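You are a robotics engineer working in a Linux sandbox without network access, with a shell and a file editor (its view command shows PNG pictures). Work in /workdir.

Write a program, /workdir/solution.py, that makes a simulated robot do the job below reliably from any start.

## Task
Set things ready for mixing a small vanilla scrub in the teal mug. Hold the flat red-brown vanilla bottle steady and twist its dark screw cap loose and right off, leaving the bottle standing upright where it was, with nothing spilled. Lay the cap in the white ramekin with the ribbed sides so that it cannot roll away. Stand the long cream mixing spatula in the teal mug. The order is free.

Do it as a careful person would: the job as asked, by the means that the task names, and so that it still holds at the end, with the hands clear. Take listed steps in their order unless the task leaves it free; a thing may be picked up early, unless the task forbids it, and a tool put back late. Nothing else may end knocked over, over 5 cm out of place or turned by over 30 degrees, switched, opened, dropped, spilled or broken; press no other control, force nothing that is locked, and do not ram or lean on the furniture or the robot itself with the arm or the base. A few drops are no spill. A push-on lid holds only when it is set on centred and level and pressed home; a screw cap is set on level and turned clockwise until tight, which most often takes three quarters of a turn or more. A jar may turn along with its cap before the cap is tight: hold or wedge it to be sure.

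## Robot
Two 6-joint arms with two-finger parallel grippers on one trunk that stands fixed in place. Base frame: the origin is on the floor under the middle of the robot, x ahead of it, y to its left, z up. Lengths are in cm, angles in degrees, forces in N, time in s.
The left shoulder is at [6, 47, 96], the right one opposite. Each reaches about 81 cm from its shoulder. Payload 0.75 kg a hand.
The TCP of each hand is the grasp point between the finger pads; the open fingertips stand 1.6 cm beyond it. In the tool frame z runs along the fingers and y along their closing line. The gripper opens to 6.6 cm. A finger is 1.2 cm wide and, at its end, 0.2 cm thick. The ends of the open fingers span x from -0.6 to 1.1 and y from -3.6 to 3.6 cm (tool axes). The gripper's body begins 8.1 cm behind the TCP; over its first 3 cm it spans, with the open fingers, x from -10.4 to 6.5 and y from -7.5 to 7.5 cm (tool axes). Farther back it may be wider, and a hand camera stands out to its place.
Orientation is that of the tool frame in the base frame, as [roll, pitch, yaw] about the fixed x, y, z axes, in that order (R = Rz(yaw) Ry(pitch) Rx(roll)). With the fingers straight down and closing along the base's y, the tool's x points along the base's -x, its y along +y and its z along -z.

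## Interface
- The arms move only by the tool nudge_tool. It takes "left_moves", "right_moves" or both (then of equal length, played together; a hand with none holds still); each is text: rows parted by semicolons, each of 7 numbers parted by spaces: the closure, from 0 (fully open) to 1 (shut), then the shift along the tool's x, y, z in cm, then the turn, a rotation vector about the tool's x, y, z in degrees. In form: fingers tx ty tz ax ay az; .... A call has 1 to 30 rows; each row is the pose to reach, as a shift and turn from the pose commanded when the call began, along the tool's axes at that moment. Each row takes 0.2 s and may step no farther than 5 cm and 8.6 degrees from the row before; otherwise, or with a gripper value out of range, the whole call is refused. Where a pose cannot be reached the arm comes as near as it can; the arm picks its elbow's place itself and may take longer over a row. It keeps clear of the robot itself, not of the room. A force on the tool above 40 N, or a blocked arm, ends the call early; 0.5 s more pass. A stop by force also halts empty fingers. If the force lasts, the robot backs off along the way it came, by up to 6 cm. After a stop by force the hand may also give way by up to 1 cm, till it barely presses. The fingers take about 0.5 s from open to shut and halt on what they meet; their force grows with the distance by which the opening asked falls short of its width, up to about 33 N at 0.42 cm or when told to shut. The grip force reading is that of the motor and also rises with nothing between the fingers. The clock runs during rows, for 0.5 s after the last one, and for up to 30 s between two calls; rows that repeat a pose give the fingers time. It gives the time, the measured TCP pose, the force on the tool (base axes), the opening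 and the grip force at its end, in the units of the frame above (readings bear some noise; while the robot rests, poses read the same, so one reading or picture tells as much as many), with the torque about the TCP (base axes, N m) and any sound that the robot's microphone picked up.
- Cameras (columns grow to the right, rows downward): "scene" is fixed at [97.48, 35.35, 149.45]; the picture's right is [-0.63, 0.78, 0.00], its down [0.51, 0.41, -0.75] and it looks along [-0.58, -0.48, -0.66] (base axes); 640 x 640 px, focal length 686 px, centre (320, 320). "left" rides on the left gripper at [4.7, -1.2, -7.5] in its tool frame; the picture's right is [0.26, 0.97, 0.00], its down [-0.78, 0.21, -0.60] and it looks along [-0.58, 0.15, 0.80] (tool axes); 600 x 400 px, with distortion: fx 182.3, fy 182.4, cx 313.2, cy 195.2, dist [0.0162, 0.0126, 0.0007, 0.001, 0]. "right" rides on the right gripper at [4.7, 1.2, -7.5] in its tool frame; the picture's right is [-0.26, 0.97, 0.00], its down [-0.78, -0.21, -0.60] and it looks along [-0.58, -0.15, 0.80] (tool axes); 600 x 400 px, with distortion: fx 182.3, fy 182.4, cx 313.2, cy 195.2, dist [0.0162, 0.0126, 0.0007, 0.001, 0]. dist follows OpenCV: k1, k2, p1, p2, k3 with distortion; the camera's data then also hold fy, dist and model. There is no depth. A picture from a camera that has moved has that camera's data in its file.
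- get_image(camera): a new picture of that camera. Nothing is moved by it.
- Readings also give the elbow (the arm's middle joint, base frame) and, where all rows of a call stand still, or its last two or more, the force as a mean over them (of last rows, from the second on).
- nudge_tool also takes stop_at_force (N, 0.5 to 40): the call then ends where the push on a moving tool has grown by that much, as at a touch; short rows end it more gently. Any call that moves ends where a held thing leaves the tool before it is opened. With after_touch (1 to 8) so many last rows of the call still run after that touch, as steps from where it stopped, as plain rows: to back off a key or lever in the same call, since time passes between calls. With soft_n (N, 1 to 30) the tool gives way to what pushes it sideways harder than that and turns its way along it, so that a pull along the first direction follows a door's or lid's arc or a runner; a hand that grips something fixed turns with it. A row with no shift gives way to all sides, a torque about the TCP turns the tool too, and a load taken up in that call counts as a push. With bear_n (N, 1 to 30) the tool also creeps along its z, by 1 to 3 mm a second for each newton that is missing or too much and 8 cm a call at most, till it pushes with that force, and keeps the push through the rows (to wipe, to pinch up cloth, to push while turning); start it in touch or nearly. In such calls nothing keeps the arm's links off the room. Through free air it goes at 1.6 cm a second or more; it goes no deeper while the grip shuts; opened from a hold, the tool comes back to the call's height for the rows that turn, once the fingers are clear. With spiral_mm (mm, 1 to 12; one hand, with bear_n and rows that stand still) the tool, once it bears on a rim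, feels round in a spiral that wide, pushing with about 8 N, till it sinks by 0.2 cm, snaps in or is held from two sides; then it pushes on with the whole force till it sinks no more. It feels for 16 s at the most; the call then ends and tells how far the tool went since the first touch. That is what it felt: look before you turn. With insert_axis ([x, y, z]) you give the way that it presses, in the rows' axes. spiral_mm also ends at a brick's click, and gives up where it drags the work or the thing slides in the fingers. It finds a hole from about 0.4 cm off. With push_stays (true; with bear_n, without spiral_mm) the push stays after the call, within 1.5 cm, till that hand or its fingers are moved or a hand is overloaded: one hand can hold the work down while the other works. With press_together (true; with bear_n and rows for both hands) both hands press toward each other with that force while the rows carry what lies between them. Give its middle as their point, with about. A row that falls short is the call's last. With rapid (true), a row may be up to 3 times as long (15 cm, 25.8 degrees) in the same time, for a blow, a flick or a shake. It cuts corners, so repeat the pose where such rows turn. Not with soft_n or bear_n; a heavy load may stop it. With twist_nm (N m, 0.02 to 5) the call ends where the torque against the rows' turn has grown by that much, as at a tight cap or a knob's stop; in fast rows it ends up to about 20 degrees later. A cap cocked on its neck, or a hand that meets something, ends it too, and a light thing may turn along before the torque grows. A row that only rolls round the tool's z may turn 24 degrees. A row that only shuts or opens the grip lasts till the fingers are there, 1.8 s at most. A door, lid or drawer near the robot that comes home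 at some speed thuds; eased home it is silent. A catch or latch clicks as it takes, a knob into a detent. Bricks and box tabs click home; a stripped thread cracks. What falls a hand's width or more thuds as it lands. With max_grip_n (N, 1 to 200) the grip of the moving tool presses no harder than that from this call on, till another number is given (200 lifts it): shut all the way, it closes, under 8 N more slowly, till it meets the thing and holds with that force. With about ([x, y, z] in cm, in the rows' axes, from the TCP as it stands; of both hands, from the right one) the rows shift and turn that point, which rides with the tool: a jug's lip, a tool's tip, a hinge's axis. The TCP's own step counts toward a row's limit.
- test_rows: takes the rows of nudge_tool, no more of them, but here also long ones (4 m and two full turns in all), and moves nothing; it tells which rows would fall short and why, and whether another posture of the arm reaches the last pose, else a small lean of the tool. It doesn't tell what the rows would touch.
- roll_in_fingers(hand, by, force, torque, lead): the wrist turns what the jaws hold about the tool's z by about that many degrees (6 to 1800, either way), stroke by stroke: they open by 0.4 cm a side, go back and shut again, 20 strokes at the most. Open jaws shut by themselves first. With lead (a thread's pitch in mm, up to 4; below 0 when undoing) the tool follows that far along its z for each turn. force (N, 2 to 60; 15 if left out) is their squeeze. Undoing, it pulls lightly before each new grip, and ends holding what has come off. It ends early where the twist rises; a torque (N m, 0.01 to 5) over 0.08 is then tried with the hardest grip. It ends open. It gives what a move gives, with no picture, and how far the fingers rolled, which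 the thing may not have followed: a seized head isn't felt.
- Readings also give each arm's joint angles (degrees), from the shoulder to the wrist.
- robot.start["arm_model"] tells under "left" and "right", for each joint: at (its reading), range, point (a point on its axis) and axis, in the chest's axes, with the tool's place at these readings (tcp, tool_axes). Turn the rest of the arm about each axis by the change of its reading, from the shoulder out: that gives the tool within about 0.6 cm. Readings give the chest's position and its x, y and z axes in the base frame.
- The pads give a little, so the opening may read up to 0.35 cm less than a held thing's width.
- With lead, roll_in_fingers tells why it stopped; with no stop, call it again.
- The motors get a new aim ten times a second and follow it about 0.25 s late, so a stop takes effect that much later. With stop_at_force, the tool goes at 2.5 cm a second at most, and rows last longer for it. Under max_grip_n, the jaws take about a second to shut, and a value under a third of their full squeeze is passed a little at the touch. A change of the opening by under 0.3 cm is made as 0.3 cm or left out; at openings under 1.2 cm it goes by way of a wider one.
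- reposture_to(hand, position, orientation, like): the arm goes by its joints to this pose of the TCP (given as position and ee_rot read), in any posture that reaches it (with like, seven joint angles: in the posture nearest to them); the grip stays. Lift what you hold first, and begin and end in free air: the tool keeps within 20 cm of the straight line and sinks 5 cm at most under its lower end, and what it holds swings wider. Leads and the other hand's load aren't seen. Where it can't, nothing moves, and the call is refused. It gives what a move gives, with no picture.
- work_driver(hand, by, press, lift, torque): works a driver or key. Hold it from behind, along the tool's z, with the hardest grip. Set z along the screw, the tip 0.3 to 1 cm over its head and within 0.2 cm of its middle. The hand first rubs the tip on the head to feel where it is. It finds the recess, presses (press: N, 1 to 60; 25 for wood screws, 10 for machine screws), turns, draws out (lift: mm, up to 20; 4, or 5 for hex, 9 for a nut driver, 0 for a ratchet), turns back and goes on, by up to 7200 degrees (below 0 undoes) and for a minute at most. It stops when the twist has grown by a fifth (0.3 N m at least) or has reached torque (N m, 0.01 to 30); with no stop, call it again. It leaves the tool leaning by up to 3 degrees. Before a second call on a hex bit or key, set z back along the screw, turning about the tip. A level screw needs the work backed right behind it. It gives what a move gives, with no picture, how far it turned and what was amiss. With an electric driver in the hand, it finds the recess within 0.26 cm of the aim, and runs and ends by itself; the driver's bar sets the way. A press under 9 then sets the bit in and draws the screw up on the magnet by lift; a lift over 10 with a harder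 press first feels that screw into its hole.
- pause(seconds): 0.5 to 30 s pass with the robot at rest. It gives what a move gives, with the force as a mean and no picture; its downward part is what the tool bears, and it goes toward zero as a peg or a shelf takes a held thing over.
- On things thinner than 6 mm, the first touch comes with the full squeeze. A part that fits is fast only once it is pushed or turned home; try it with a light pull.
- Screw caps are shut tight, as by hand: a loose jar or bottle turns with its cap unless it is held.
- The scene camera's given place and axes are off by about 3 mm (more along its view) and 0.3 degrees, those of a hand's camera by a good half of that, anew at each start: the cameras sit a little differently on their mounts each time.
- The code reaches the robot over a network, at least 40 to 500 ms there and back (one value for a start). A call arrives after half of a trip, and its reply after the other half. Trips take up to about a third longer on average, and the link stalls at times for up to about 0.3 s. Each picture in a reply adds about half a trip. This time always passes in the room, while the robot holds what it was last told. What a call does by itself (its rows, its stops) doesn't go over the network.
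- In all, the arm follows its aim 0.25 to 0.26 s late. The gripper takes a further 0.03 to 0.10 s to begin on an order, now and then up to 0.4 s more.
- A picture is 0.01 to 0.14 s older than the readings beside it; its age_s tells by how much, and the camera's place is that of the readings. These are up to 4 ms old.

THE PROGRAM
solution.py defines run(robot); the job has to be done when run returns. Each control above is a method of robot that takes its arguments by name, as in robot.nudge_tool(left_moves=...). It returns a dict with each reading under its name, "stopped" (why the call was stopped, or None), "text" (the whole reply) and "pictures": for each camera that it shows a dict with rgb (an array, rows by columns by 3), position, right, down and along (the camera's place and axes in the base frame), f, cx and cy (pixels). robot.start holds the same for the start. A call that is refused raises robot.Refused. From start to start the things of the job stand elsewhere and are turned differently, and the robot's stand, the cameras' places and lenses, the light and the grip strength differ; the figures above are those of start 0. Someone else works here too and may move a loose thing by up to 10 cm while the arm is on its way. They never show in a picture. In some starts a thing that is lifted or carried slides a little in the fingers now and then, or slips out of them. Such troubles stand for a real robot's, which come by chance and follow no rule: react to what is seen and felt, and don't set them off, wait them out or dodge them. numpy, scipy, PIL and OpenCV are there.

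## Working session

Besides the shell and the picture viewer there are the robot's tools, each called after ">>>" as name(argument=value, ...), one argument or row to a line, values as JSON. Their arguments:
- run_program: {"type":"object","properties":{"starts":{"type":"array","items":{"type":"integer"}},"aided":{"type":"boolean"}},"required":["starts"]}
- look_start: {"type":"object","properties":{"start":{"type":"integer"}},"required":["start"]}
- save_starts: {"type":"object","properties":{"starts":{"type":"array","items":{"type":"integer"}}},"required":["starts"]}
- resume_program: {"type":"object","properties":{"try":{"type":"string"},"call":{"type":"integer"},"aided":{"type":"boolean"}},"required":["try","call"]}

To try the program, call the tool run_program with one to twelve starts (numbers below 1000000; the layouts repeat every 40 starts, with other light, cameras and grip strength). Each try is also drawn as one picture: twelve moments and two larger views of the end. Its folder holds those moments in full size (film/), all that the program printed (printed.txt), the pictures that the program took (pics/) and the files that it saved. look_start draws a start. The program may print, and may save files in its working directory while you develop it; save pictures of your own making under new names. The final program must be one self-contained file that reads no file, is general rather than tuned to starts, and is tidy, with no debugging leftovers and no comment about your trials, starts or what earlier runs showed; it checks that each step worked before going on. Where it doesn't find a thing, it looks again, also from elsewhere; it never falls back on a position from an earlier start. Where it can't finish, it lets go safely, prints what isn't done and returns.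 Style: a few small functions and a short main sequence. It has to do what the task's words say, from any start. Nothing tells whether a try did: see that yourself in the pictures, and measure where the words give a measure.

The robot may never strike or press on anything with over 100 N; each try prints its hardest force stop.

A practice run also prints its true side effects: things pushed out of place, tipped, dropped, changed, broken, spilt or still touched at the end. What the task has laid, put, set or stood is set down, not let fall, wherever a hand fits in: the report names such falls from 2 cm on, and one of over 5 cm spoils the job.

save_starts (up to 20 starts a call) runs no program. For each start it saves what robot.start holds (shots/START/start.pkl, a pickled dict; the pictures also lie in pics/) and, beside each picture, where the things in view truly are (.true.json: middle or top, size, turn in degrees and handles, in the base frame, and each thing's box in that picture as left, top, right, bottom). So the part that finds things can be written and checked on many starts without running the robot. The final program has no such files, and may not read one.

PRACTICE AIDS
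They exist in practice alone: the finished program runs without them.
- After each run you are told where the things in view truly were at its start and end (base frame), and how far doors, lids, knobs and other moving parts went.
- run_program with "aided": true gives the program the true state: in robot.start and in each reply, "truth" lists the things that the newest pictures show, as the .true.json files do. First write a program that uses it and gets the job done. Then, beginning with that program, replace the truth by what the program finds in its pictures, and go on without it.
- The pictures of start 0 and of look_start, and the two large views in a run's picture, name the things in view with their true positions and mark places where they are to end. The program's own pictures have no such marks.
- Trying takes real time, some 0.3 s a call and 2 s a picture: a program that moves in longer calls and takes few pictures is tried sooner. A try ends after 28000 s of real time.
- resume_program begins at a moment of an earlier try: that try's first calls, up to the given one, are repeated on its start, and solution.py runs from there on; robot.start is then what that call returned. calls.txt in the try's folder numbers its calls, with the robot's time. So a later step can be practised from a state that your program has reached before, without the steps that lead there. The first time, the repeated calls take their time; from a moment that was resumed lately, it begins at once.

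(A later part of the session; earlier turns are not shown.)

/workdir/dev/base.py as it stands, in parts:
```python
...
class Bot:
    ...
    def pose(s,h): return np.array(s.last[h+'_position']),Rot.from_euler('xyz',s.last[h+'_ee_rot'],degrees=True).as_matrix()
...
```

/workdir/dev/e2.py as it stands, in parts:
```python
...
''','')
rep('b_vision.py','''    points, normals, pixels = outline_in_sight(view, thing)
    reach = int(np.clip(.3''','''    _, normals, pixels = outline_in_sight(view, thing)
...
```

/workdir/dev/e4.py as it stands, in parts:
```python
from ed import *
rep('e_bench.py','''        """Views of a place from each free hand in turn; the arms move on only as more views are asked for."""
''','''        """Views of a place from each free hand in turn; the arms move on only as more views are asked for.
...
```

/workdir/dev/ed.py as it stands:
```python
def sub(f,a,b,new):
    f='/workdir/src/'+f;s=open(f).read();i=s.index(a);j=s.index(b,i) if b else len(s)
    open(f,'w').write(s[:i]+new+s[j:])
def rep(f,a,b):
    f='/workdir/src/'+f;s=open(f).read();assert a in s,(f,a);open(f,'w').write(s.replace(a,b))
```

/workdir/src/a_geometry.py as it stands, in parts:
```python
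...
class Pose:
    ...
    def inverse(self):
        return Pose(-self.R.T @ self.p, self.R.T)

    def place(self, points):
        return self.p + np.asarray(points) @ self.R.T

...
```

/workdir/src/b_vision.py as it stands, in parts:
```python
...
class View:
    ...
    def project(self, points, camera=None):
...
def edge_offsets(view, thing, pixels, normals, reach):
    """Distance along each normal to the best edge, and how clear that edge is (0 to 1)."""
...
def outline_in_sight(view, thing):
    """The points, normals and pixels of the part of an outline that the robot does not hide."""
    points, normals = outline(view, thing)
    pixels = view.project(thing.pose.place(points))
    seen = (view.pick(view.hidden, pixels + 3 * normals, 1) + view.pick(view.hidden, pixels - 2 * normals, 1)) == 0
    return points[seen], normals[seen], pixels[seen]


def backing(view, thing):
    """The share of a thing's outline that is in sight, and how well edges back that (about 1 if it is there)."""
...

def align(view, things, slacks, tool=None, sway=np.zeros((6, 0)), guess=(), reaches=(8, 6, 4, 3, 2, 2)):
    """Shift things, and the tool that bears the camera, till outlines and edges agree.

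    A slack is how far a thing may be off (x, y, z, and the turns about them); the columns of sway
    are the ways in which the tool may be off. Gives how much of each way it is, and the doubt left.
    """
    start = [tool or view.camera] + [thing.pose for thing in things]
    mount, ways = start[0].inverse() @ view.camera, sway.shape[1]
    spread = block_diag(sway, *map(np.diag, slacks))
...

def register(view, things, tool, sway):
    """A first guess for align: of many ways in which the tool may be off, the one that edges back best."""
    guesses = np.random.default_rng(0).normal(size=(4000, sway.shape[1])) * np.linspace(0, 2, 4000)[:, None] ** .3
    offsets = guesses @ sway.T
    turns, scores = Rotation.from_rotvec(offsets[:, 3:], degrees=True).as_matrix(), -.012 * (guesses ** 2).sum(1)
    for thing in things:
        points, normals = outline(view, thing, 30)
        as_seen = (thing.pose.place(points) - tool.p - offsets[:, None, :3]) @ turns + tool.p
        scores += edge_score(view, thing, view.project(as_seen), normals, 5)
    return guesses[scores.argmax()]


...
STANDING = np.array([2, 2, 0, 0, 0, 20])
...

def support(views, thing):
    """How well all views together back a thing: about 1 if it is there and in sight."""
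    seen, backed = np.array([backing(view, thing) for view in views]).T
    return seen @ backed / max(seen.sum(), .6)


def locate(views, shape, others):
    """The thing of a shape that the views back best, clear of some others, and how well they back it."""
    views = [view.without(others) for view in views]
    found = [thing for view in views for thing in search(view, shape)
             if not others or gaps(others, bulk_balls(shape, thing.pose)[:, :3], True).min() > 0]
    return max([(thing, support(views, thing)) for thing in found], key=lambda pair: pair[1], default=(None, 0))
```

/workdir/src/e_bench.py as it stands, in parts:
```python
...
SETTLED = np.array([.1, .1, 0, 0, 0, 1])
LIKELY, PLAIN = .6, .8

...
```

```bash
cd /workdir/dev && cat > e6.py <<'E'
from ed import *
sub('b_vision.py','def support(views, thing):','def locate','''def support(views, thing):
    """How well all views together back a thing, each with a little play: about 1 if it is there and in sight."""
    twins = [replace(thing) for _ in views]
    for view, twin in zip(views, twins):
        align(view, [twin], [STANDING / 4], reaches=(6, 4, 3, 2))
    seen, backed = np.array([backing(view, twin) for view, twin in zip(views, twins)]).T
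    shifts = np.array([np.linalg.norm(twin.pose.p - thing.pose.p) for twin in twins])
    return seen @ (backed - shifts / 10) / max(seen.sum(), .6)


''')
rep('e_bench.py','LIKELY, PLAIN = .6, .8','LIKELY, PLAIN = .67, .8')
E
python e6.py; sed -i 's/^def loose.*/def loose(views,thing):\n    return support(views,thing)/' t4.py; (python t4.py 0 > t4a.txt 2>&1 & python t4.py 1 > t4b.txt 2>&1; wait); cat t4a.txt t4b.txt
```

```text
/workdir/src/a_geometry.py:71: RuntimeWarning: overflow encountered in matmul
  return Pose(self.p + self.R @ other.p, self.R @ other.R)
/workdir/src/b_vision.py:86: RuntimeWarning: invalid value encountered in matmul
  local = (points - camera.p) @ camera.R
Traceback (most recent call last):
  File "/workdir/dev/t4.py", line 24, in <module>
    sc=sorted([(support(vs,th),i) for i,th in enumerate(found)],reverse=True);t1=time.time()
                ~~~~~~~^^^^^^^
  File "/workdir/src/b_vision.py", line 318, in support
    align(view, [twin], [STANDING / 4], reaches=(6, 4, 3, 2))
    ~~~~~^^^^^^^^^^^^^^^^^^^^^^^^^^^^^^^^^^^^^^^^^^^^^^^^^^^^
  File "/workdir/src/b_vision.py", line 260, in align
    points, normals, pixels = outline_in_sight(view, thing)
                              ~~~~~~~~~~~~~~~~^^^^^^^^^^^^^
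  File "/workdir/src/b_vision.py", line 213, in outline_in_sight
    points, normals = outline(view, thing)
                      ~~~~~~~^^^^^^^^^^^^^
  File "/workdir/src/b_vision.py", line 177, in outline
    at = np.arange(spacing / 2, run[-1], spacing)
ValueError: arange: cannot compute length
/workdir/src/a_geometry.py:71: RuntimeWarning: overflow encountered in matmul
  return Pose(self.p + self.R @ other.p, self.R @ other.R)
/workdir/src/b_vision.py:86: RuntimeWarning: invalid value encountered in matmul
  local = (points - camera.p) @ camera.R
Traceback (most recent call last):
  File "/workdir/dev/t4.py", line 24, in <module>
    sc=sorted([(support(vs,th),i) for i,th in enumerate(found)],reverse=True);t1=time.time()
                ~~~~~~~^^^^^^^
  File "/workdir/src/b_vision.py", line 318, in support
    align(view, [twin], [STANDING / 4], reaches=(6, 4, 3, 2))
    ~~~~~^^^^^^^^^^^^^^^^^^^^^^^^^^^^^^^^^^^^^^^^^^^^^^^^^^^^
  File "/workdir/src/b_vision.py", line 260, in align
    points, normals, pixels = outline_in_sight(view, thing)
                              ~~~~~~~~~~~~~~~~^^^^^^^^^^^^^
  File "/workdir/src/b_vision.py", line 213, in outline_in_sight
    points, normals = outline(view, thing)
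                      ~~~~~~~^^^^^^^^^^^^^
  File "/workdir/src/b_vision.py", line 177, in outline
    at = np.arange(spacing / 2, run[-1], spacing)
ValueError: arange: cannot compute length
```

```bash
cd /workdir/dev && cat > e7.py <<'E'
from ed import *
sub('b_vision.py','def align(view, things, slacks','def register','''def pixel_rates(project, pixels, normals):
    """How fast points move along their normals in the picture as a pose is shifted and turned in its six ways."""
    return np.transpose([((project(step[:3], step[3:]) - pixels) * normals).sum(1) * 100 for step in np.eye(6) * .01])


def align(view, things, slacks, tool=None, sway=np.zeros((6, 0)), guess=(), reaches=(8, 6, 4, 3, 2, 2)):
    """Shift things, and the tool that bears the camera, till outlines and edges agree.

    A slack is how far a thing may be off (x, y, z, and the turns about them); the columns of sway
    are the ways in which the tool may be off. Gives how much of each way it is, and the doubt left.
    """
    start = [tool or view.camera] + [thing.pose for thing in things]
    mount, ways = start[0].inverse() @ view.camera, sway.shape[1]
    spread = block_diag(sway, *map(np.diag, slacks))
    state = np.r_[guess, np.zeros(spread.shape[1] - len(guess))]
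    for reach in (*reaches, None):
        poses = [pose.moved(x[:3], x[3:]) for pose, x in zip(start, (spread @ state).reshape(-1, 6))]
        view.camera = poses[0] @ mount if tool else view.camera
        for thing, pose in zip(things, poses[1:]):
            thing.pose = pose
        if reach is None:
            return state[:ways], np.linalg.inv(firmness)[:ways, :ways]
        firmness, pull = np.eye(len(state)), -state
        for n, thing in enumerate(things, 1):
            points, normals, pixels = outline_in_sight(view, thing)
            if not len(points):
                continue
            offset, clear = edge_offsets(view, thing, pixels, normals, reach)
            rates = np.zeros((len(points), len(spread)))
            for k, step in enumerate(np.eye(6) * .01):
                moved = view.project(thing.pose.moved(step[:3], step[3:]).place(points))
                rates[:, 6 * n + k] = ((moved - pixels) * normals).sum(1) * 100
                if tool:
                    moved = view.project(thing.pose.place(points), poses[0].moved(step[:3], step[3:]) @ mount)
                    rates[:, k] = ((moved - pixels) * normals).sum(1) * 100
            rates = rates @ spread
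            weight = clear / (1 + (2.5 * offset / reach) ** 2) / 1.5 ** 2
            firmness += rates.T @ (weight[:, None] * rates)
            pull = pull + rates.T @ (weight * offset)
        state = state + np.linalg.solve(firmness, pull)


''')
sub('b_vision.py','def pixel_rates','def align(','')
E
python e7.py; (python t4.py 0 > t4a.txt 2>&1 & python t4.py 1 > t4b.txt 2>&1; wait); cat t4a.txt t4b.txt; diff ../src/b_vision.py ../src_bak30/b_vision.py
```

```text
034_114 35 spatula true 0.88/0.88 false - t 27 1
033_107 56 mug true 0.90/0.90 false 0.32/0.32 t 5 1
031_102 29 ramekin true 0.96/0.96 false 0.53/0.53 t 2 1
029_84 29 ramekin true 1.07/1.07 false 0.50/0.50 t 3 1
032_98 129 cap true - false 0.57/0.57 t 3 1
032_110 139 cap true - false 0.80/0.80 t 4 1
032_110 258 cap true 0.75/0.75 false 0.35/0.35 t 3 1
029_89 212 bottle true - false 0.64/0.64 t 7 1
030_102 191 spatula true 1.06/1.06 false 0.55/0.55 t 33 1
030_102 110 ramekin true - false 0.52/0.52 t 3 1
033_107 29 mug true 0.83/0.83 false 0.28/0.28 t 4 1
033_110 29 spatula true 0.95/0.95 false - t 25 2
031_102 29 spatula true 1.07/1.07 false 0.66/0.66 t 34 2
029_85 29 ramekin true 1.04/1.04 false 0.53/0.53 t 3 1
032_98 210 cap true - false 0.55/0.55 t 3 1
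032_110 177 cap true 0.66/0.66 false 0.65/0.65 t 3 1
032_100 129 cap true 1.05/1.05 false 0.28/0.28 t 4 1
029_89 257 spatula true 0.90/0.90 false 0.57/0.57 t 29 1
030_102 56 ramekin true - false 0.49/0.49 t 3 1
030_129 124 bottle true 0.50/0.50 false 0.37/0.37 t 5 2
36,37c36
<     "capped bottle": Shape((1.2, 0, 1.25, 10.5, False), "dark",
<                            (BODY, drum(.95, 7.9, 9), drum(1.17, 9.05, 10.42))),
---
>     "capped": Shape((1.2, 0, 1.25, 10.5, False), "dark", (BODY, drum(.95, 7.9, 9), drum(1.17, 9.05, 10.42))),
235c234
<     _, normals, pixels = outline_in_sight(view, thing)
---
>     points, normals, pixels = outline_in_sight(view, thing)
237c236
<     note('missing?', view.name, thing.shape, len(pixels), '%.2f' % edge_score(view, thing, pixels, normals, reach))
---
>     note('missing?', view.name, thing.shape, len(points), '%.2f' % edge_score(view, thing, pixels, normals, reach))
253c252
<         view.camera = poses[0] @ mount if tool else view.camera
---
>         view.camera = poses[0] @ mount
268c267
<                 if tool:
---
>                 if ways:
292c291
< YAWS = {"capped bottle": range(0, 180, 30), "bottle": range(0, 180, 30), "spatula": range(0, 360, 6)}
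---
> YAWS = {"capped": range(0, 180, 30), "bottle": range(0, 180, 30), "spatula": range(0, 360, 6)}
315,321c314,316
<     """How well all views together back a thing, each with a little play: about 1 if it is there and in sight."""
<     twins = [replace(thing) for _ in views]
<     for view, twin in zip(views, twins):
<         align(view, [twin], [STANDING / 4], reaches=(6, 4, 3, 2))
<     seen, backed = np.array([backing(view, twin) for view, twin in zip(views, twins)]).T
<     shifts = np.array([np.linalg.norm(twin.pose.p - thing.pose.p) for twin in twins])
<     return seen @ (backed - shifts / 10) / max(seen.sum(), .6)
---
>     """How well all views together back a thing: about 1 if it is there and in sight."""
>     seen, backed = np.array([backing(view, thing) for view in views]).T
>     return seen @ backed / max(seen.sum(), .6)
```

```bash
cd /workdir && bash dev/mk.sh && python dev/lint.py | grep -v "undefined top\|unused \[\]"; wc -l solution.py src/*; cat dev/mk.sh
```

```text
1848 solution.py
long 773 135 note('hanging', changes[best], '%.2f' % (scores[best] - scor
long 1246 192 note('plan_uncapping %.1f' % cost, plan and (plan[0].side, p
long 1320 345 note('plan_stowing %.1f' % cost, thing.shape, plan and (plan
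long 1627 125 note('turned', start.offset_to(arm.tool())[:3], (bottle.pose
long 1820 126 cs, _ = cv2.findContours(v.hidden, cv2.RETR_LIST, cv2.CHAIN_
long 1823 137 for u in v.project(t.pose.place(outline(v, t, 90)[0])): cv2.
long 1838 167 return ' '.join('%s %s %s' % (n[8:11], T[n].get('centre'), T
long 1845 140 who=f.f_code.co_name, target=next((n for n, t in b.things.it
long 1846 143 stowed=list(b.stowed), clutter=[T(t) for t in b.clutter], ha
long 1847 181 arms={s: dict(error=a.error, doubt=a.doubt, q=a.q, opening=a
long 1848 134 grasp=a.grasp and (a.grasp.pose.p, a.grasp.pose.R, a.grasp.w
unused top []
attrs never read set()
big align 35
big stow 28
unused local tr {'k'}
  1848 solution.py
   171 src/a_geometry.py
   329 src/b_vision.py
   160 src/c_arm.py
   144 src/d_map.py
   214 src/e_bench.py
   313 src/f_plan.py
   437 src/g_steps.py
  3616 total
#!/bin/bash
# mk.sh [final | extra files...]
cd /workdir
python - "$@" <<'P'
import sys,glob,re
parts=[open(f).read().rstrip('\n') for f in sorted(glob.glob('src/[a-y]_*.py'))]
if sys.argv[1:]!=['final']: parts+=[open(f'dev/{n}.py').read().strip('\n') for n in sys.argv[1:]+['wrap']]
text='\n\n\n'.join(parts)+'\n'
if sys.argv[1:]==['final']:
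    text=''.join(l for l in text.splitlines(True) if not re.match(r'\s*(if [^:]*: )?note\(',l))
    assert 'note(' not in text and 'tr()' not in text and '_P.' not in text
open('solution.py','w').write(text)
P
python -m py_compile solution.py && wc -l solution.py
```

>>> run_program(
  starts=[121,122,124,125,126,127,128,132,143],
)

```text
start 121: the program ran to its end; ended at 331 s after 173 calls; force stops 0; side effects: none; picture: runs/035_start121/film.png
truly, at the start (base frame, cm): vanilla extract bottle middle [45.2, 3.2, 81.1], turned -81.0 degrees; vanilla cap middle [45.2, 3.2, 85.8], turned -81.0 degrees; table ramekin top [34.5, 13.2, 76.8], turned -156.0 degrees; mixing spatula middle [47.5, 18.1, 76.2], turned 132.0 degrees; mug middle [50.5, -9.1, 80.7], turned 164.0 degrees; ramekin middle [34.5, 13.2, 78.3], turned -156.0 degrees; lid middle [48.8, 24.0, 83.4], turned -25.0 degrees; eucalyptus oil bottle middle [48.8, 24.0, 80.0], turned -25.0 degrees; gift jar lid middle [60.5, 18.0, 81.1], turned -45.0 degrees
truly, at the end (base frame, cm): vanilla extract bottle middle [45.4, 3.2, 81.1], turned -79.0 degrees; vanilla cap middle [34.9, 14.2, 77.5], turned -90.0 degrees; table ramekin top [34.5, 13.0, 76.8], turned -157.0 degrees; mixing spatula middle [54.1, -10.0, 83.9], turned 173.0 degrees; mug middle [50.5, -9.1, 80.7], turned 164.0 degrees; lid middle [48.8, 24.0, 83.4], turned -25.0 degrees; eucalyptus oil bottle middle [48.8, 24.0, 80.0], turned -25.0 degrees; ramekin middle [34.5, 13.0, 78.3], turned -157.0 degrees; gift jar lid middle [57.6, 31.5, 81.1], turned -5.0 degrees; small gift jar middle [57.6, 31.5, 78.8], turned -5.0 degrees; gift jar lid middle [60.5, 18.0, 81.1], turned -45.0 degrees; small gift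 jar middle [60.5, 18.0, 78.8], turned -45.0 degrees
truly, parts that move: dial turns from 0 (shut) to 355 (open) degrees: 0 at the start, 0 to 0 on the way, 0 at the end
Done: the cap is in the ramekin.
Done: the spatula is in the mug.

start 122: the program ran to its end; ended at 372 s after 214 calls; force stops 0; side effects: none; picture: runs/035_start122/film.png
truly, at the start (base frame, cm): vanilla extract bottle middle [50.8, 7.8, 81.1], turned -131.0 degrees; vanilla cap middle [50.8, 7.8, 85.8], turned -131.0 degrees; table ramekin top [30.1, 12.9, 76.8], turned -4.0 degrees; mixing spatula middle [50.6, 19.2, 76.2], turned 148.0 degrees; mug middle [51.4, -6.1, 80.7], turned 17.0 degrees; ramekin middle [30.1, 12.9, 78.3], turned -4.0 degrees; lid middle [48.8, 31.1, 83.4], turned -25.0 degrees; eucalyptus oil bottle middle [48.8, 31.1, 80.0], turned -25.0 degrees; gift jar lid middle [60.5, 25.1, 81.1], turned -45.0 degrees; small gift jar middle [60.5, 25.1, 78.8], turned -45.0 degrees; gift jar lid middle [57.6, 38.5, 81.1], turned -5.0 degrees; small gift jar middle [57.6, 38.5, 78.8], turned -5.0 degrees
truly, at the end (base frame, cm): vanilla extract bottle middle [50.9, 7.7, 81.1], turned -132.0 degrees; vanilla cap middle [30.0, 12.9, 77.5], turned -154.0 degrees; table ramekin top [30.1, 12.9, 76.8], turned -4.0 degrees; mixing spatula middle [51.5, -7.2, 83.9], turned 160.0 degrees; mug middle [51.4, -6.1, 80.7], turned 17.0 degrees; lid middle [48.8, 31.1, 83.4], turned -25.0 degrees; eucalyptus oil bottle middle [48.8, 31.1, 80.0], turned -25.0 degrees; ramekin middle [30.1, 12.9, 78.3], turned -4.0 degrees; gift jar lid middle [57.6, 38.5, 81.1], turned -5.0 degrees; gift jar lid middle [60.5, 25.1, 81.1], turned -45.0 degrees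; small gift jar middle [57.6, 38.5, 78.8], turned -5.0 degrees; small gift jar middle [60.5, 25.1, 78.8], turned -45.0 degrees
Done: the cap is in the ramekin.
Done: the spatula is in the mug.

start 124: the program ran to its end; ended at 554 s after 356 calls; force stops 0; side effects: none; picture: runs/035_start124/film.png
truly, at the start (base frame, cm): vanilla extract bottle middle [58.7, 13.9, 81.1], turned -105.0 degrees; vanilla cap middle [58.7, 13.9, 85.8], turned -105.0 degrees; table ramekin top [38.3, 7.4, 76.8], turned -160.0 degrees; mixing spatula middle [48.8, 23.2, 76.2], turned -143.0 degrees; mug middle [61.9, -7.0, 80.7], turned 88.0 degrees; ramekin middle [38.3, 7.4, 78.3], turned -160.0 degrees; lid middle [48.8, 31.1, 83.4], turned -25.0 degrees; eucalyptus oil bottle middle [48.8, 31.1, 80.0], turned -25.0 degrees
truly, at the end (base frame, cm): vanilla extract bottle middle [58.9, 13.5, 81.1], turned -106.0 degrees; vanilla cap middle [39.0, 8.0, 77.5], turned -118.0 degrees; table ramekin top [38.3, 7.3, 76.8], turned -160.0 degrees; mixing spatula middle [60.5, -7.4, 83.9], turned -50.0 degrees; mug middle [61.9, -7.0, 80.7], turned 88.0 degrees; lid middle [48.8, 31.1, 83.4], turned -25.0 degrees; eucalyptus oil bottle middle [48.8, 31.1, 80.0], turned -25.0 degrees; gift jar lid middle [57.6, 38.5, 81.1], turned -5.0 degrees; ramekin middle [38.3, 7.3, 78.3], turned -160.0 degrees; gift jar lid middle [60.5, 25.1, 81.1], turned -45.0 degrees; small gift jar middle [57.6, 38.5, 78.8], turned -5.0 degrees; small gift jar middle [60.5, 25.1, 78.8], turned -45.0 degrees
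truly, parts that move: dial turns from 0 (shut) to 355 (open) degrees: 0 at the start, 0 to 0 on the way, 0 at the end
Trouble: no way to turn the cap
Done: the cap is in the ramekin.
Trouble: the left arm was stopped: stopped in row 7 (left hand): the held thing left the tool; the commanded pose is now the measured one
Done: the spatula is in the mug.

start 125: the program ran to its end; ended at 462 s after 283 calls; force stops 0; side effects: none; picture: runs/035_start125/film.png
truly, at the start (base frame, cm): vanilla extract bottle middle [57.1, 10.2, 81.1], turned 45.0 degrees; vanilla cap middle [57.1, 10.2, 85.8], turned 45.0 degrees; table ramekin top [33.0, 5.2, 76.8], turned 24.0 degrees; mixing spatula middle [46.5, 8.1, 76.2], turned 128.0 degrees; mug middle [58.5, -22.5, 80.7], turned -17.0 degrees; ramekin middle [33.0, 5.2, 78.3], turned 24.0 degrees; lid middle [48.8, 24.0, 83.4], turned -25.0 degrees; eucalyptus oil bottle middle [48.8, 24.0, 80.0], turned -25.0 degrees; gift jar lid middle [60.5, 18.0, 81.1], turned -45.0 degrees; small gift jar middle [60.5, 18.0, 78.8], turned -45.0 degrees
truly, at the end (base frame, cm): vanilla extract bottle middle [56.9, 10.8, 81.1], turned 46.0 degrees; vanilla cap middle [33.5, 5.0, 77.5], turned -45.0 degrees; table ramekin top [33.0, 5.2, 76.8], turned 24.0 degrees; mixing spatula middle [57.8, -20.3, 83.9], turned -115.0 degrees; mug middle [58.5, -22.5, 80.7], turned -17.0 degrees; lid middle [48.8, 24.0, 83.4], turned -25.0 degrees; eucalyptus oil bottle middle [48.8, 24.0, 80.0], turned -25.0 degrees; gift jar lid middle [57.6, 31.5, 81.1], turned -5.0 degrees; small gift jar middle [57.6, 31.5, 78.8], turned -5.0 degrees; ramekin middle [33.0, 5.2, 78.3], turned 24.0 degrees; gift jar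 lid middle [60.5, 18.0, 81.1], turned -45.0 degrees; small gift jar middle [60.5, 18.0, 78.8], turned -45.0 degrees
truly, parts that move: dial turns from 0 (shut) to 355 (open) degrees: 0 at the start, 0 to 0 on the way, 0 at the end
Done: the cap is in the ramekin.
Trouble: the right arm was stopped: stopped in row 4 (right hand): the held thing left the tool; the commanded pose is now the measured one
Done: the spatula is in the mug.

start 126: the program ran to its end; ended at 376 s after 205 calls; force stops 0; side effects: none; picture: runs/035_start126/film.png
truly, at the start (base frame, cm): vanilla extract bottle middle [39.7, 0.3, 81.1], turned -85.0 degrees; vanilla cap middle [39.7, 0.3, 85.8], turned -85.0 degrees; table ramekin top [40.1, 15.0, 76.8], turned 29.0 degrees; mixing spatula middle [48.7, 5.0, 76.2], turned 0.0 degrees; mug middle [43.8, -9.2, 80.7], turned 170.0 degrees; lid middle [60.0, -11.5, 83.4], turned -105.0 degrees; gift jar lid middle [55.5, 0.0, 81.1], turned -90.0 degrees; ramekin middle [40.1, 15.0, 78.3], turned 29.0 degrees; small gift jar middle [55.5, 0.0, 78.8], turned -90.0 degrees; tea tree oil bottle middle [60.0, -11.5, 80.0], turned -105.0 degrees; lid middle [51.5, 12.5, 83.4], turned -70.0 degrees; lid middle [63.5, -18.5, 83.4], turned -80.0 degrees; eucalyptus oil bottle middle [51.5, 12.5, 80.0], turned -70.0 degrees; lavender oil bottle middle [63.5, -18.5, 80.0], turned -80.0 degrees; gift jar lid middle [63.0, 11.5, 81.1], turned -50.0 degrees; metal screw band middle [58.5, -35.1, 76.8], turned -60.0 degrees
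truly, at the end (base frame, cm): vanilla extract bottle middle [39.6, 0.0, 81.1], turned -86.0 degrees; vanilla cap middle [40.1, 16.1, 77.5], turned -107.0 degrees; table ramekin top [40.1, 15.0, 76.8], turned 29.0 degrees; mixing spatula middle [46.0, -11.5, 83.9], turned 102.0 degrees; mug middle [43.8, -9.2, 80.7], turned 170.0 degrees; ramekin middle [40.1, 15.0, 78.3], turned 29.0 degrees; lid middle [51.5, 12.5, 83.4], turned -70.0 degrees; eucalyptus oil bottle middle [51.5, 12.5, 80.0], turned -70.0 degrees; metal screw band middle [58.5, -35.1, 76.8], turned -60.0 degrees; lid middle [63.5, -18.5, 83.4], turned -80.0 degrees; flat metal lid middle [58.5, -35.2, 76.1], turned -76.0 degrees; lid middle [60.0, -11.5, 83.4], turned -105.0 degrees; honey bottle middle [61.6, -45.9, 78.8], turned -66.0 degrees; lavender oil bottle middle [63.5, -18.5, 80.0], turned -80.0 degrees; tea tree oil bottle middle [60.0, -11.5, 80.0], turned -105.0 degrees; gift jar lid middle [63.0, 11.5, 81.1], turned -50.0 degrees
truly, parts that move: dial turns from 0 (shut) to 355 (open) degrees: 0 at the start, 0 to 0 on the way, 0 at the end
Done: the cap is in the ramekin.
Done: the spatula is in the mug.

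start 127: the program ran to its end; ended at 487 s after 258 calls; force stops 0; side effects: none; picture: runs/035_start127/film.png
truly, at the start (base frame, cm): vanilla extract bottle middle [45.1, 5.5, 81.1], turned -92.0 degrees; vanilla cap middle [45.1, 5.5, 85.8], turned -92.0 degrees; table ramekin top [35.3, -0.1, 76.8], turned -166.0 degrees; mixing spatula middle [51.8, 14.0, 76.2], turned 140.0 degrees; mug middle [59.3, -8.5, 80.7], turned 45.0 degrees; lid middle [48.8, 24.1, 83.4], turned -25.0 degrees; eucalyptus oil bottle middle [48.8, 24.1, 80.0], turned -25.0 degrees; gift jar lid middle [57.6, 31.5, 81.1], turned -5.0 degrees; gift jar lid middle [60.5, 18.1, 81.1], turned -45.0 degrees; small gift jar middle [57.6, 31.5, 78.8], turned -5.0 degrees; ramekin middle [35.3, -0.1, 78.3], turned -166.0 degrees; small gift jar middle [60.5, 18.1, 78.8], turned -45.0 degrees; dial middle [67.2, 42.5, 80.8], turned to 0.0 degrees (shut 0.0, open 355.0); lid middle [71.8, 13.1, 83.4], turned -60.0 degrees; kitchen timer middle [67.2, 42.5, 77.7], turned -20.0 degrees; white sugar tub lid middle [76.4, 30.4, 83.2], turned -51.0 degrees
truly, at the end (base frame, cm): vanilla extract bottle middle [45.1, 5.5, 81.1], turned -91.0 degrees; vanilla cap middle [35.0, -0.2, 77.5], turned 68.0 degrees; table ramekin top [35.3, -0.1, 76.8], turned -166.0 degrees; mixing spatula middle [56.1, -9.2, 83.9], turned -18.0 degrees; mug middle [59.3, -8.5, 80.7], turned 45.0 degrees; lid middle [48.8, 24.1, 83.4], turned -25.0 degrees; eucalyptus oil bottle middle [48.8, 24.1, 80.0], turned -25.0 degrees; gift jar lid middle [57.6, 31.5, 81.1], turned -5.0 degrees; small gift jar middle [57.6, 31.5, 78.8], turned -5.0 degrees; gift jar lid middle [60.5,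 18.1, 81.1], turned -45.0 degrees; ramekin middle [35.3, -0.1, 78.3], turned -166.0 degrees
truly, parts that move: dial turns from 0 (shut) to 355 (open) degrees: 0 at the start, 0 to 0 on the way, 0 at the end
Done: the cap is in the ramekin.
Done: the spatula is in the mug.

start 128: the program ran to its end; ended at 278 s after 159 calls; force stops 0; side effects: none; picture: runs/035_start128/film.png
truly, at the start (base frame, cm): vanilla extract bottle middle [44.2, -0.9, 81.1], turned -85.0 degrees; vanilla cap middle [44.2, -0.9, 85.8], turned -85.0 degrees; table ramekin top [28.0, 5.9, 76.8], turned -123.0 degrees; mixing spatula middle [41.6, 11.9, 76.2], turned -59.0 degrees; mug middle [40.5, -11.2, 80.7], turned 150.0 degrees; ramekin middle [28.0, 5.9, 78.3], turned -123.0 degrees; lid middle [51.5, 12.5, 83.4], turned -70.0 degrees; eucalyptus oil bottle middle [51.5, 12.5, 80.0], turned -70.0 degrees; lid middle [60.0, -11.5, 83.4], turned -105.0 degrees; gift jar lid middle [55.5, 0.0, 81.1], turned -90.0 degrees; tea tree oil bottle middle [60.0, -11.5, 80.0], turned -105.0 degrees; lid middle [63.5, -18.5, 83.4], turned -80.0 degrees; small gift jar middle [55.5, 0.0, 78.8], turned -90.0 degrees; gift jar lid middle [63.0, 11.5, 81.1], turned -50.0 degrees; lavender oil bottle middle [63.5, -18.5, 80.0], turned -80.0 degrees; small gift jar middle [63.0, 11.5, 78.8], turned -50.0 degrees
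truly, at the end (base frame, cm): vanilla extract bottle middle [44.7, -1.3, 81.1], turned -83.0 degrees; vanilla cap middle [28.4, 6.0, 77.5], turned 120.0 degrees; table ramekin top [28.1, 5.9, 76.8], turned -123.0 degrees; mixing spatula middle [43.7, -13.3, 83.9], turned 139.0 degrees; mug middle [40.5, -11.2, 80.7], turned 151.0 degrees; lid middle [51.5, 12.5, 83.4], turned -70.0 degrees; eucalyptus oil bottle middle [51.5, 12.5, 80.0], turned -70.0 degrees; ramekin middle [28.1, 5.9, 78.3], turned -123.0 degrees; metal screw band middle [58.5, -35.1, 76.8], turned -60.0 degrees; lid middle [63.5, -18.5, 83.4], turned -80.0 degrees; flat metal lid middle [58.5, -35.2, 76.1], turned -76.0 degrees; lid middle [60.0, -11.5, 83.4], turned -105.0 degrees; honey bottle middle [61.6, -45.9, 78.8], turned -66.0 degrees; lavender oil bottle middle [63.5, -18.5, 80.0], turned -80.0 degrees; tea tree oil bottle middle [60.0, -11.5, 80.0], turned -105.0 degrees; gift jar lid middle [63.0, 11.5, 81.1], turned -50.0 degrees
truly, parts that move: dial turns from 0 (shut) to 355 (open) degrees: 0 at the start, 0 to 0 on the way, 0 at the end
Done: the cap is in the ramekin.
Done: the spatula is in the mug.

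start 132: the program ran to its end; ended at 490 s after 280 calls; force stops 0; side effects: none; picture: runs/035_start132/film.png
truly, at the start (base frame, cm): vanilla extract bottle middle [61.3, -2.9, 81.1], turned -153.0 degrees; vanilla cap middle [61.3, -2.9, 85.8], turned -153.0 degrees; table ramekin top [45.5, -8.1, 76.8], turned -66.0 degrees; mixing spatula middle [50.2, 5.7, 76.2], turned -9.0 degrees; mug middle [73.1, -16.9, 80.7], turned 80.0 degrees; lid middle [55.9, 17.0, 83.4], turned -25.0 degrees; eucalyptus oil bottle middle [55.9, 17.0, 80.0], turned -25.0 degrees; ramekin middle [45.5, -8.1, 78.3], turned -66.0 degrees; gift jar lid middle [64.7, 24.4, 81.1], turned -5.0 degrees; gift jar lid middle [67.5, 11.0, 81.1], turned -45.0 degrees; small gift jar middle [64.7, 24.4, 78.8], turned -5.0 degrees; small gift jar middle [67.5, 11.0, 78.8], turned -45.0 degrees
truly, at the end (base frame, cm): vanilla extract bottle middle [61.5, -3.0, 81.1], turned -154.0 degrees; vanilla cap middle [46.0, -8.8, 77.5], turned -113.0 degrees; table ramekin top [45.5, -8.0, 76.8], turned -67.0 degrees; mixing spatula middle [72.0, -20.5, 83.8], turned 66.0 degrees; mug middle [73.1, -16.9, 80.7], turned 80.0 degrees; lid middle [55.9, 17.0, 83.4], turned -25.0 degrees; eucalyptus oil bottle middle [55.9, 17.0, 80.0], turned -25.0 degrees; ramekin middle [45.5, -8.0, 78.3], turned -67.0 degrees; gift jar lid middle [64.7, 24.4, 81.1], turned -5.0 degrees; small gift jar middle [64.7, 24.4, 78.8], turned -5.0 degrees
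truly, parts that move: dial turns from 0 (shut) to 355 (open) degrees: 0 at the start, 0 to 0 on the way, 0 at the end
Trouble: the spatula is no longer where it was
Done: the cap is in the ramekin.
Done: the spatula is in the mug.

start 143: the program ran to its end; ended at 590 s after 374 calls; force stops 0; side effects: none; picture: runs/035_start143/film.png
truly, at the start (base frame, cm): vanilla extract bottle middle [43.6, -4.9, 81.1], turned -41.0 degrees; vanilla cap middle [43.6, -4.9, 85.8], turned -41.0 degrees; table ramekin top [35.1, 2.8, 76.8], turned 121.0 degrees; mixing spatula middle [51.6, 9.5, 76.2], turned 138.0 degrees; mug middle [64.7, -11.5, 80.7], turned 26.0 degrees; ramekin middle [35.1, 2.8, 78.3], turned 121.0 degrees; lid middle [48.8, 24.0, 83.4], turned -25.0 degrees; eucalyptus oil bottle middle [48.8, 24.0, 80.0], turned -25.0 degrees; gift jar lid middle [60.5, 18.0, 81.1], turned -45.0 degrees; small gift jar middle [60.5, 18.0, 78.8], turned -45.0 degrees; gift jar lid middle [57.6, 31.5, 81.1], turned -5.0 degrees; small gift jar middle [57.6, 31.5, 78.8], turned -5.0 degrees; lid middle [71.8, 13.1, 83.4], turned -60.0 degrees
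truly, at the end (base frame, cm): vanilla extract bottle middle [43.5, -5.2, 81.1], turned -41.0 degrees; vanilla cap middle [35.7, 2.7, 77.5], turned -140.0 degrees; table ramekin top [35.1, 2.8, 76.8], turned 121.0 degrees; mixing spatula middle [61.6, -13.7, 83.9], turned 41.0 degrees; mug middle [64.7, -11.5, 80.7], turned 26.0 degrees; lid middle [48.8, 24.0, 83.4], turned -25.0 degrees; eucalyptus oil bottle middle [48.8, 24.0, 80.0], turned -25.0 degrees; gift jar lid middle [57.6, 31.5, 81.1], turned -5.0 degrees; small gift jar middle [57.6, 31.5, 78.8], turned -5.0 degrees; gift jar lid middle [60.5, 18.0, 81.1], turned -45.0 degrees; ramekin middle [35.1, 2.8, 78.3], turned 121.0 degrees; small gift jar middle [60.5, 18.0, 78.8], turned -45.0 degrees
truly, parts that move: dial turns from 0 (shut) to 355 (open) degrees: 0 at the start, 0 to 0 on the way, 0 at the end
Done: the cap is in the ramekin.
Trouble: the left arm was stopped: stopped in row 7 (left hand): the held thing left the tool; the commanded pose is now the measured one
Trouble: the spatula is no longer where it was
Trouble: the right arm was stopped: stopped in row 8 (right hand): the held thing left the tool; the commanded pose is now the measured one
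Trouble: the right arm was stopped: stopped in row 5 (right hand): the held thing left the tool; the commanded pose is now the measured one
Done: the spatula is in the mug.
```

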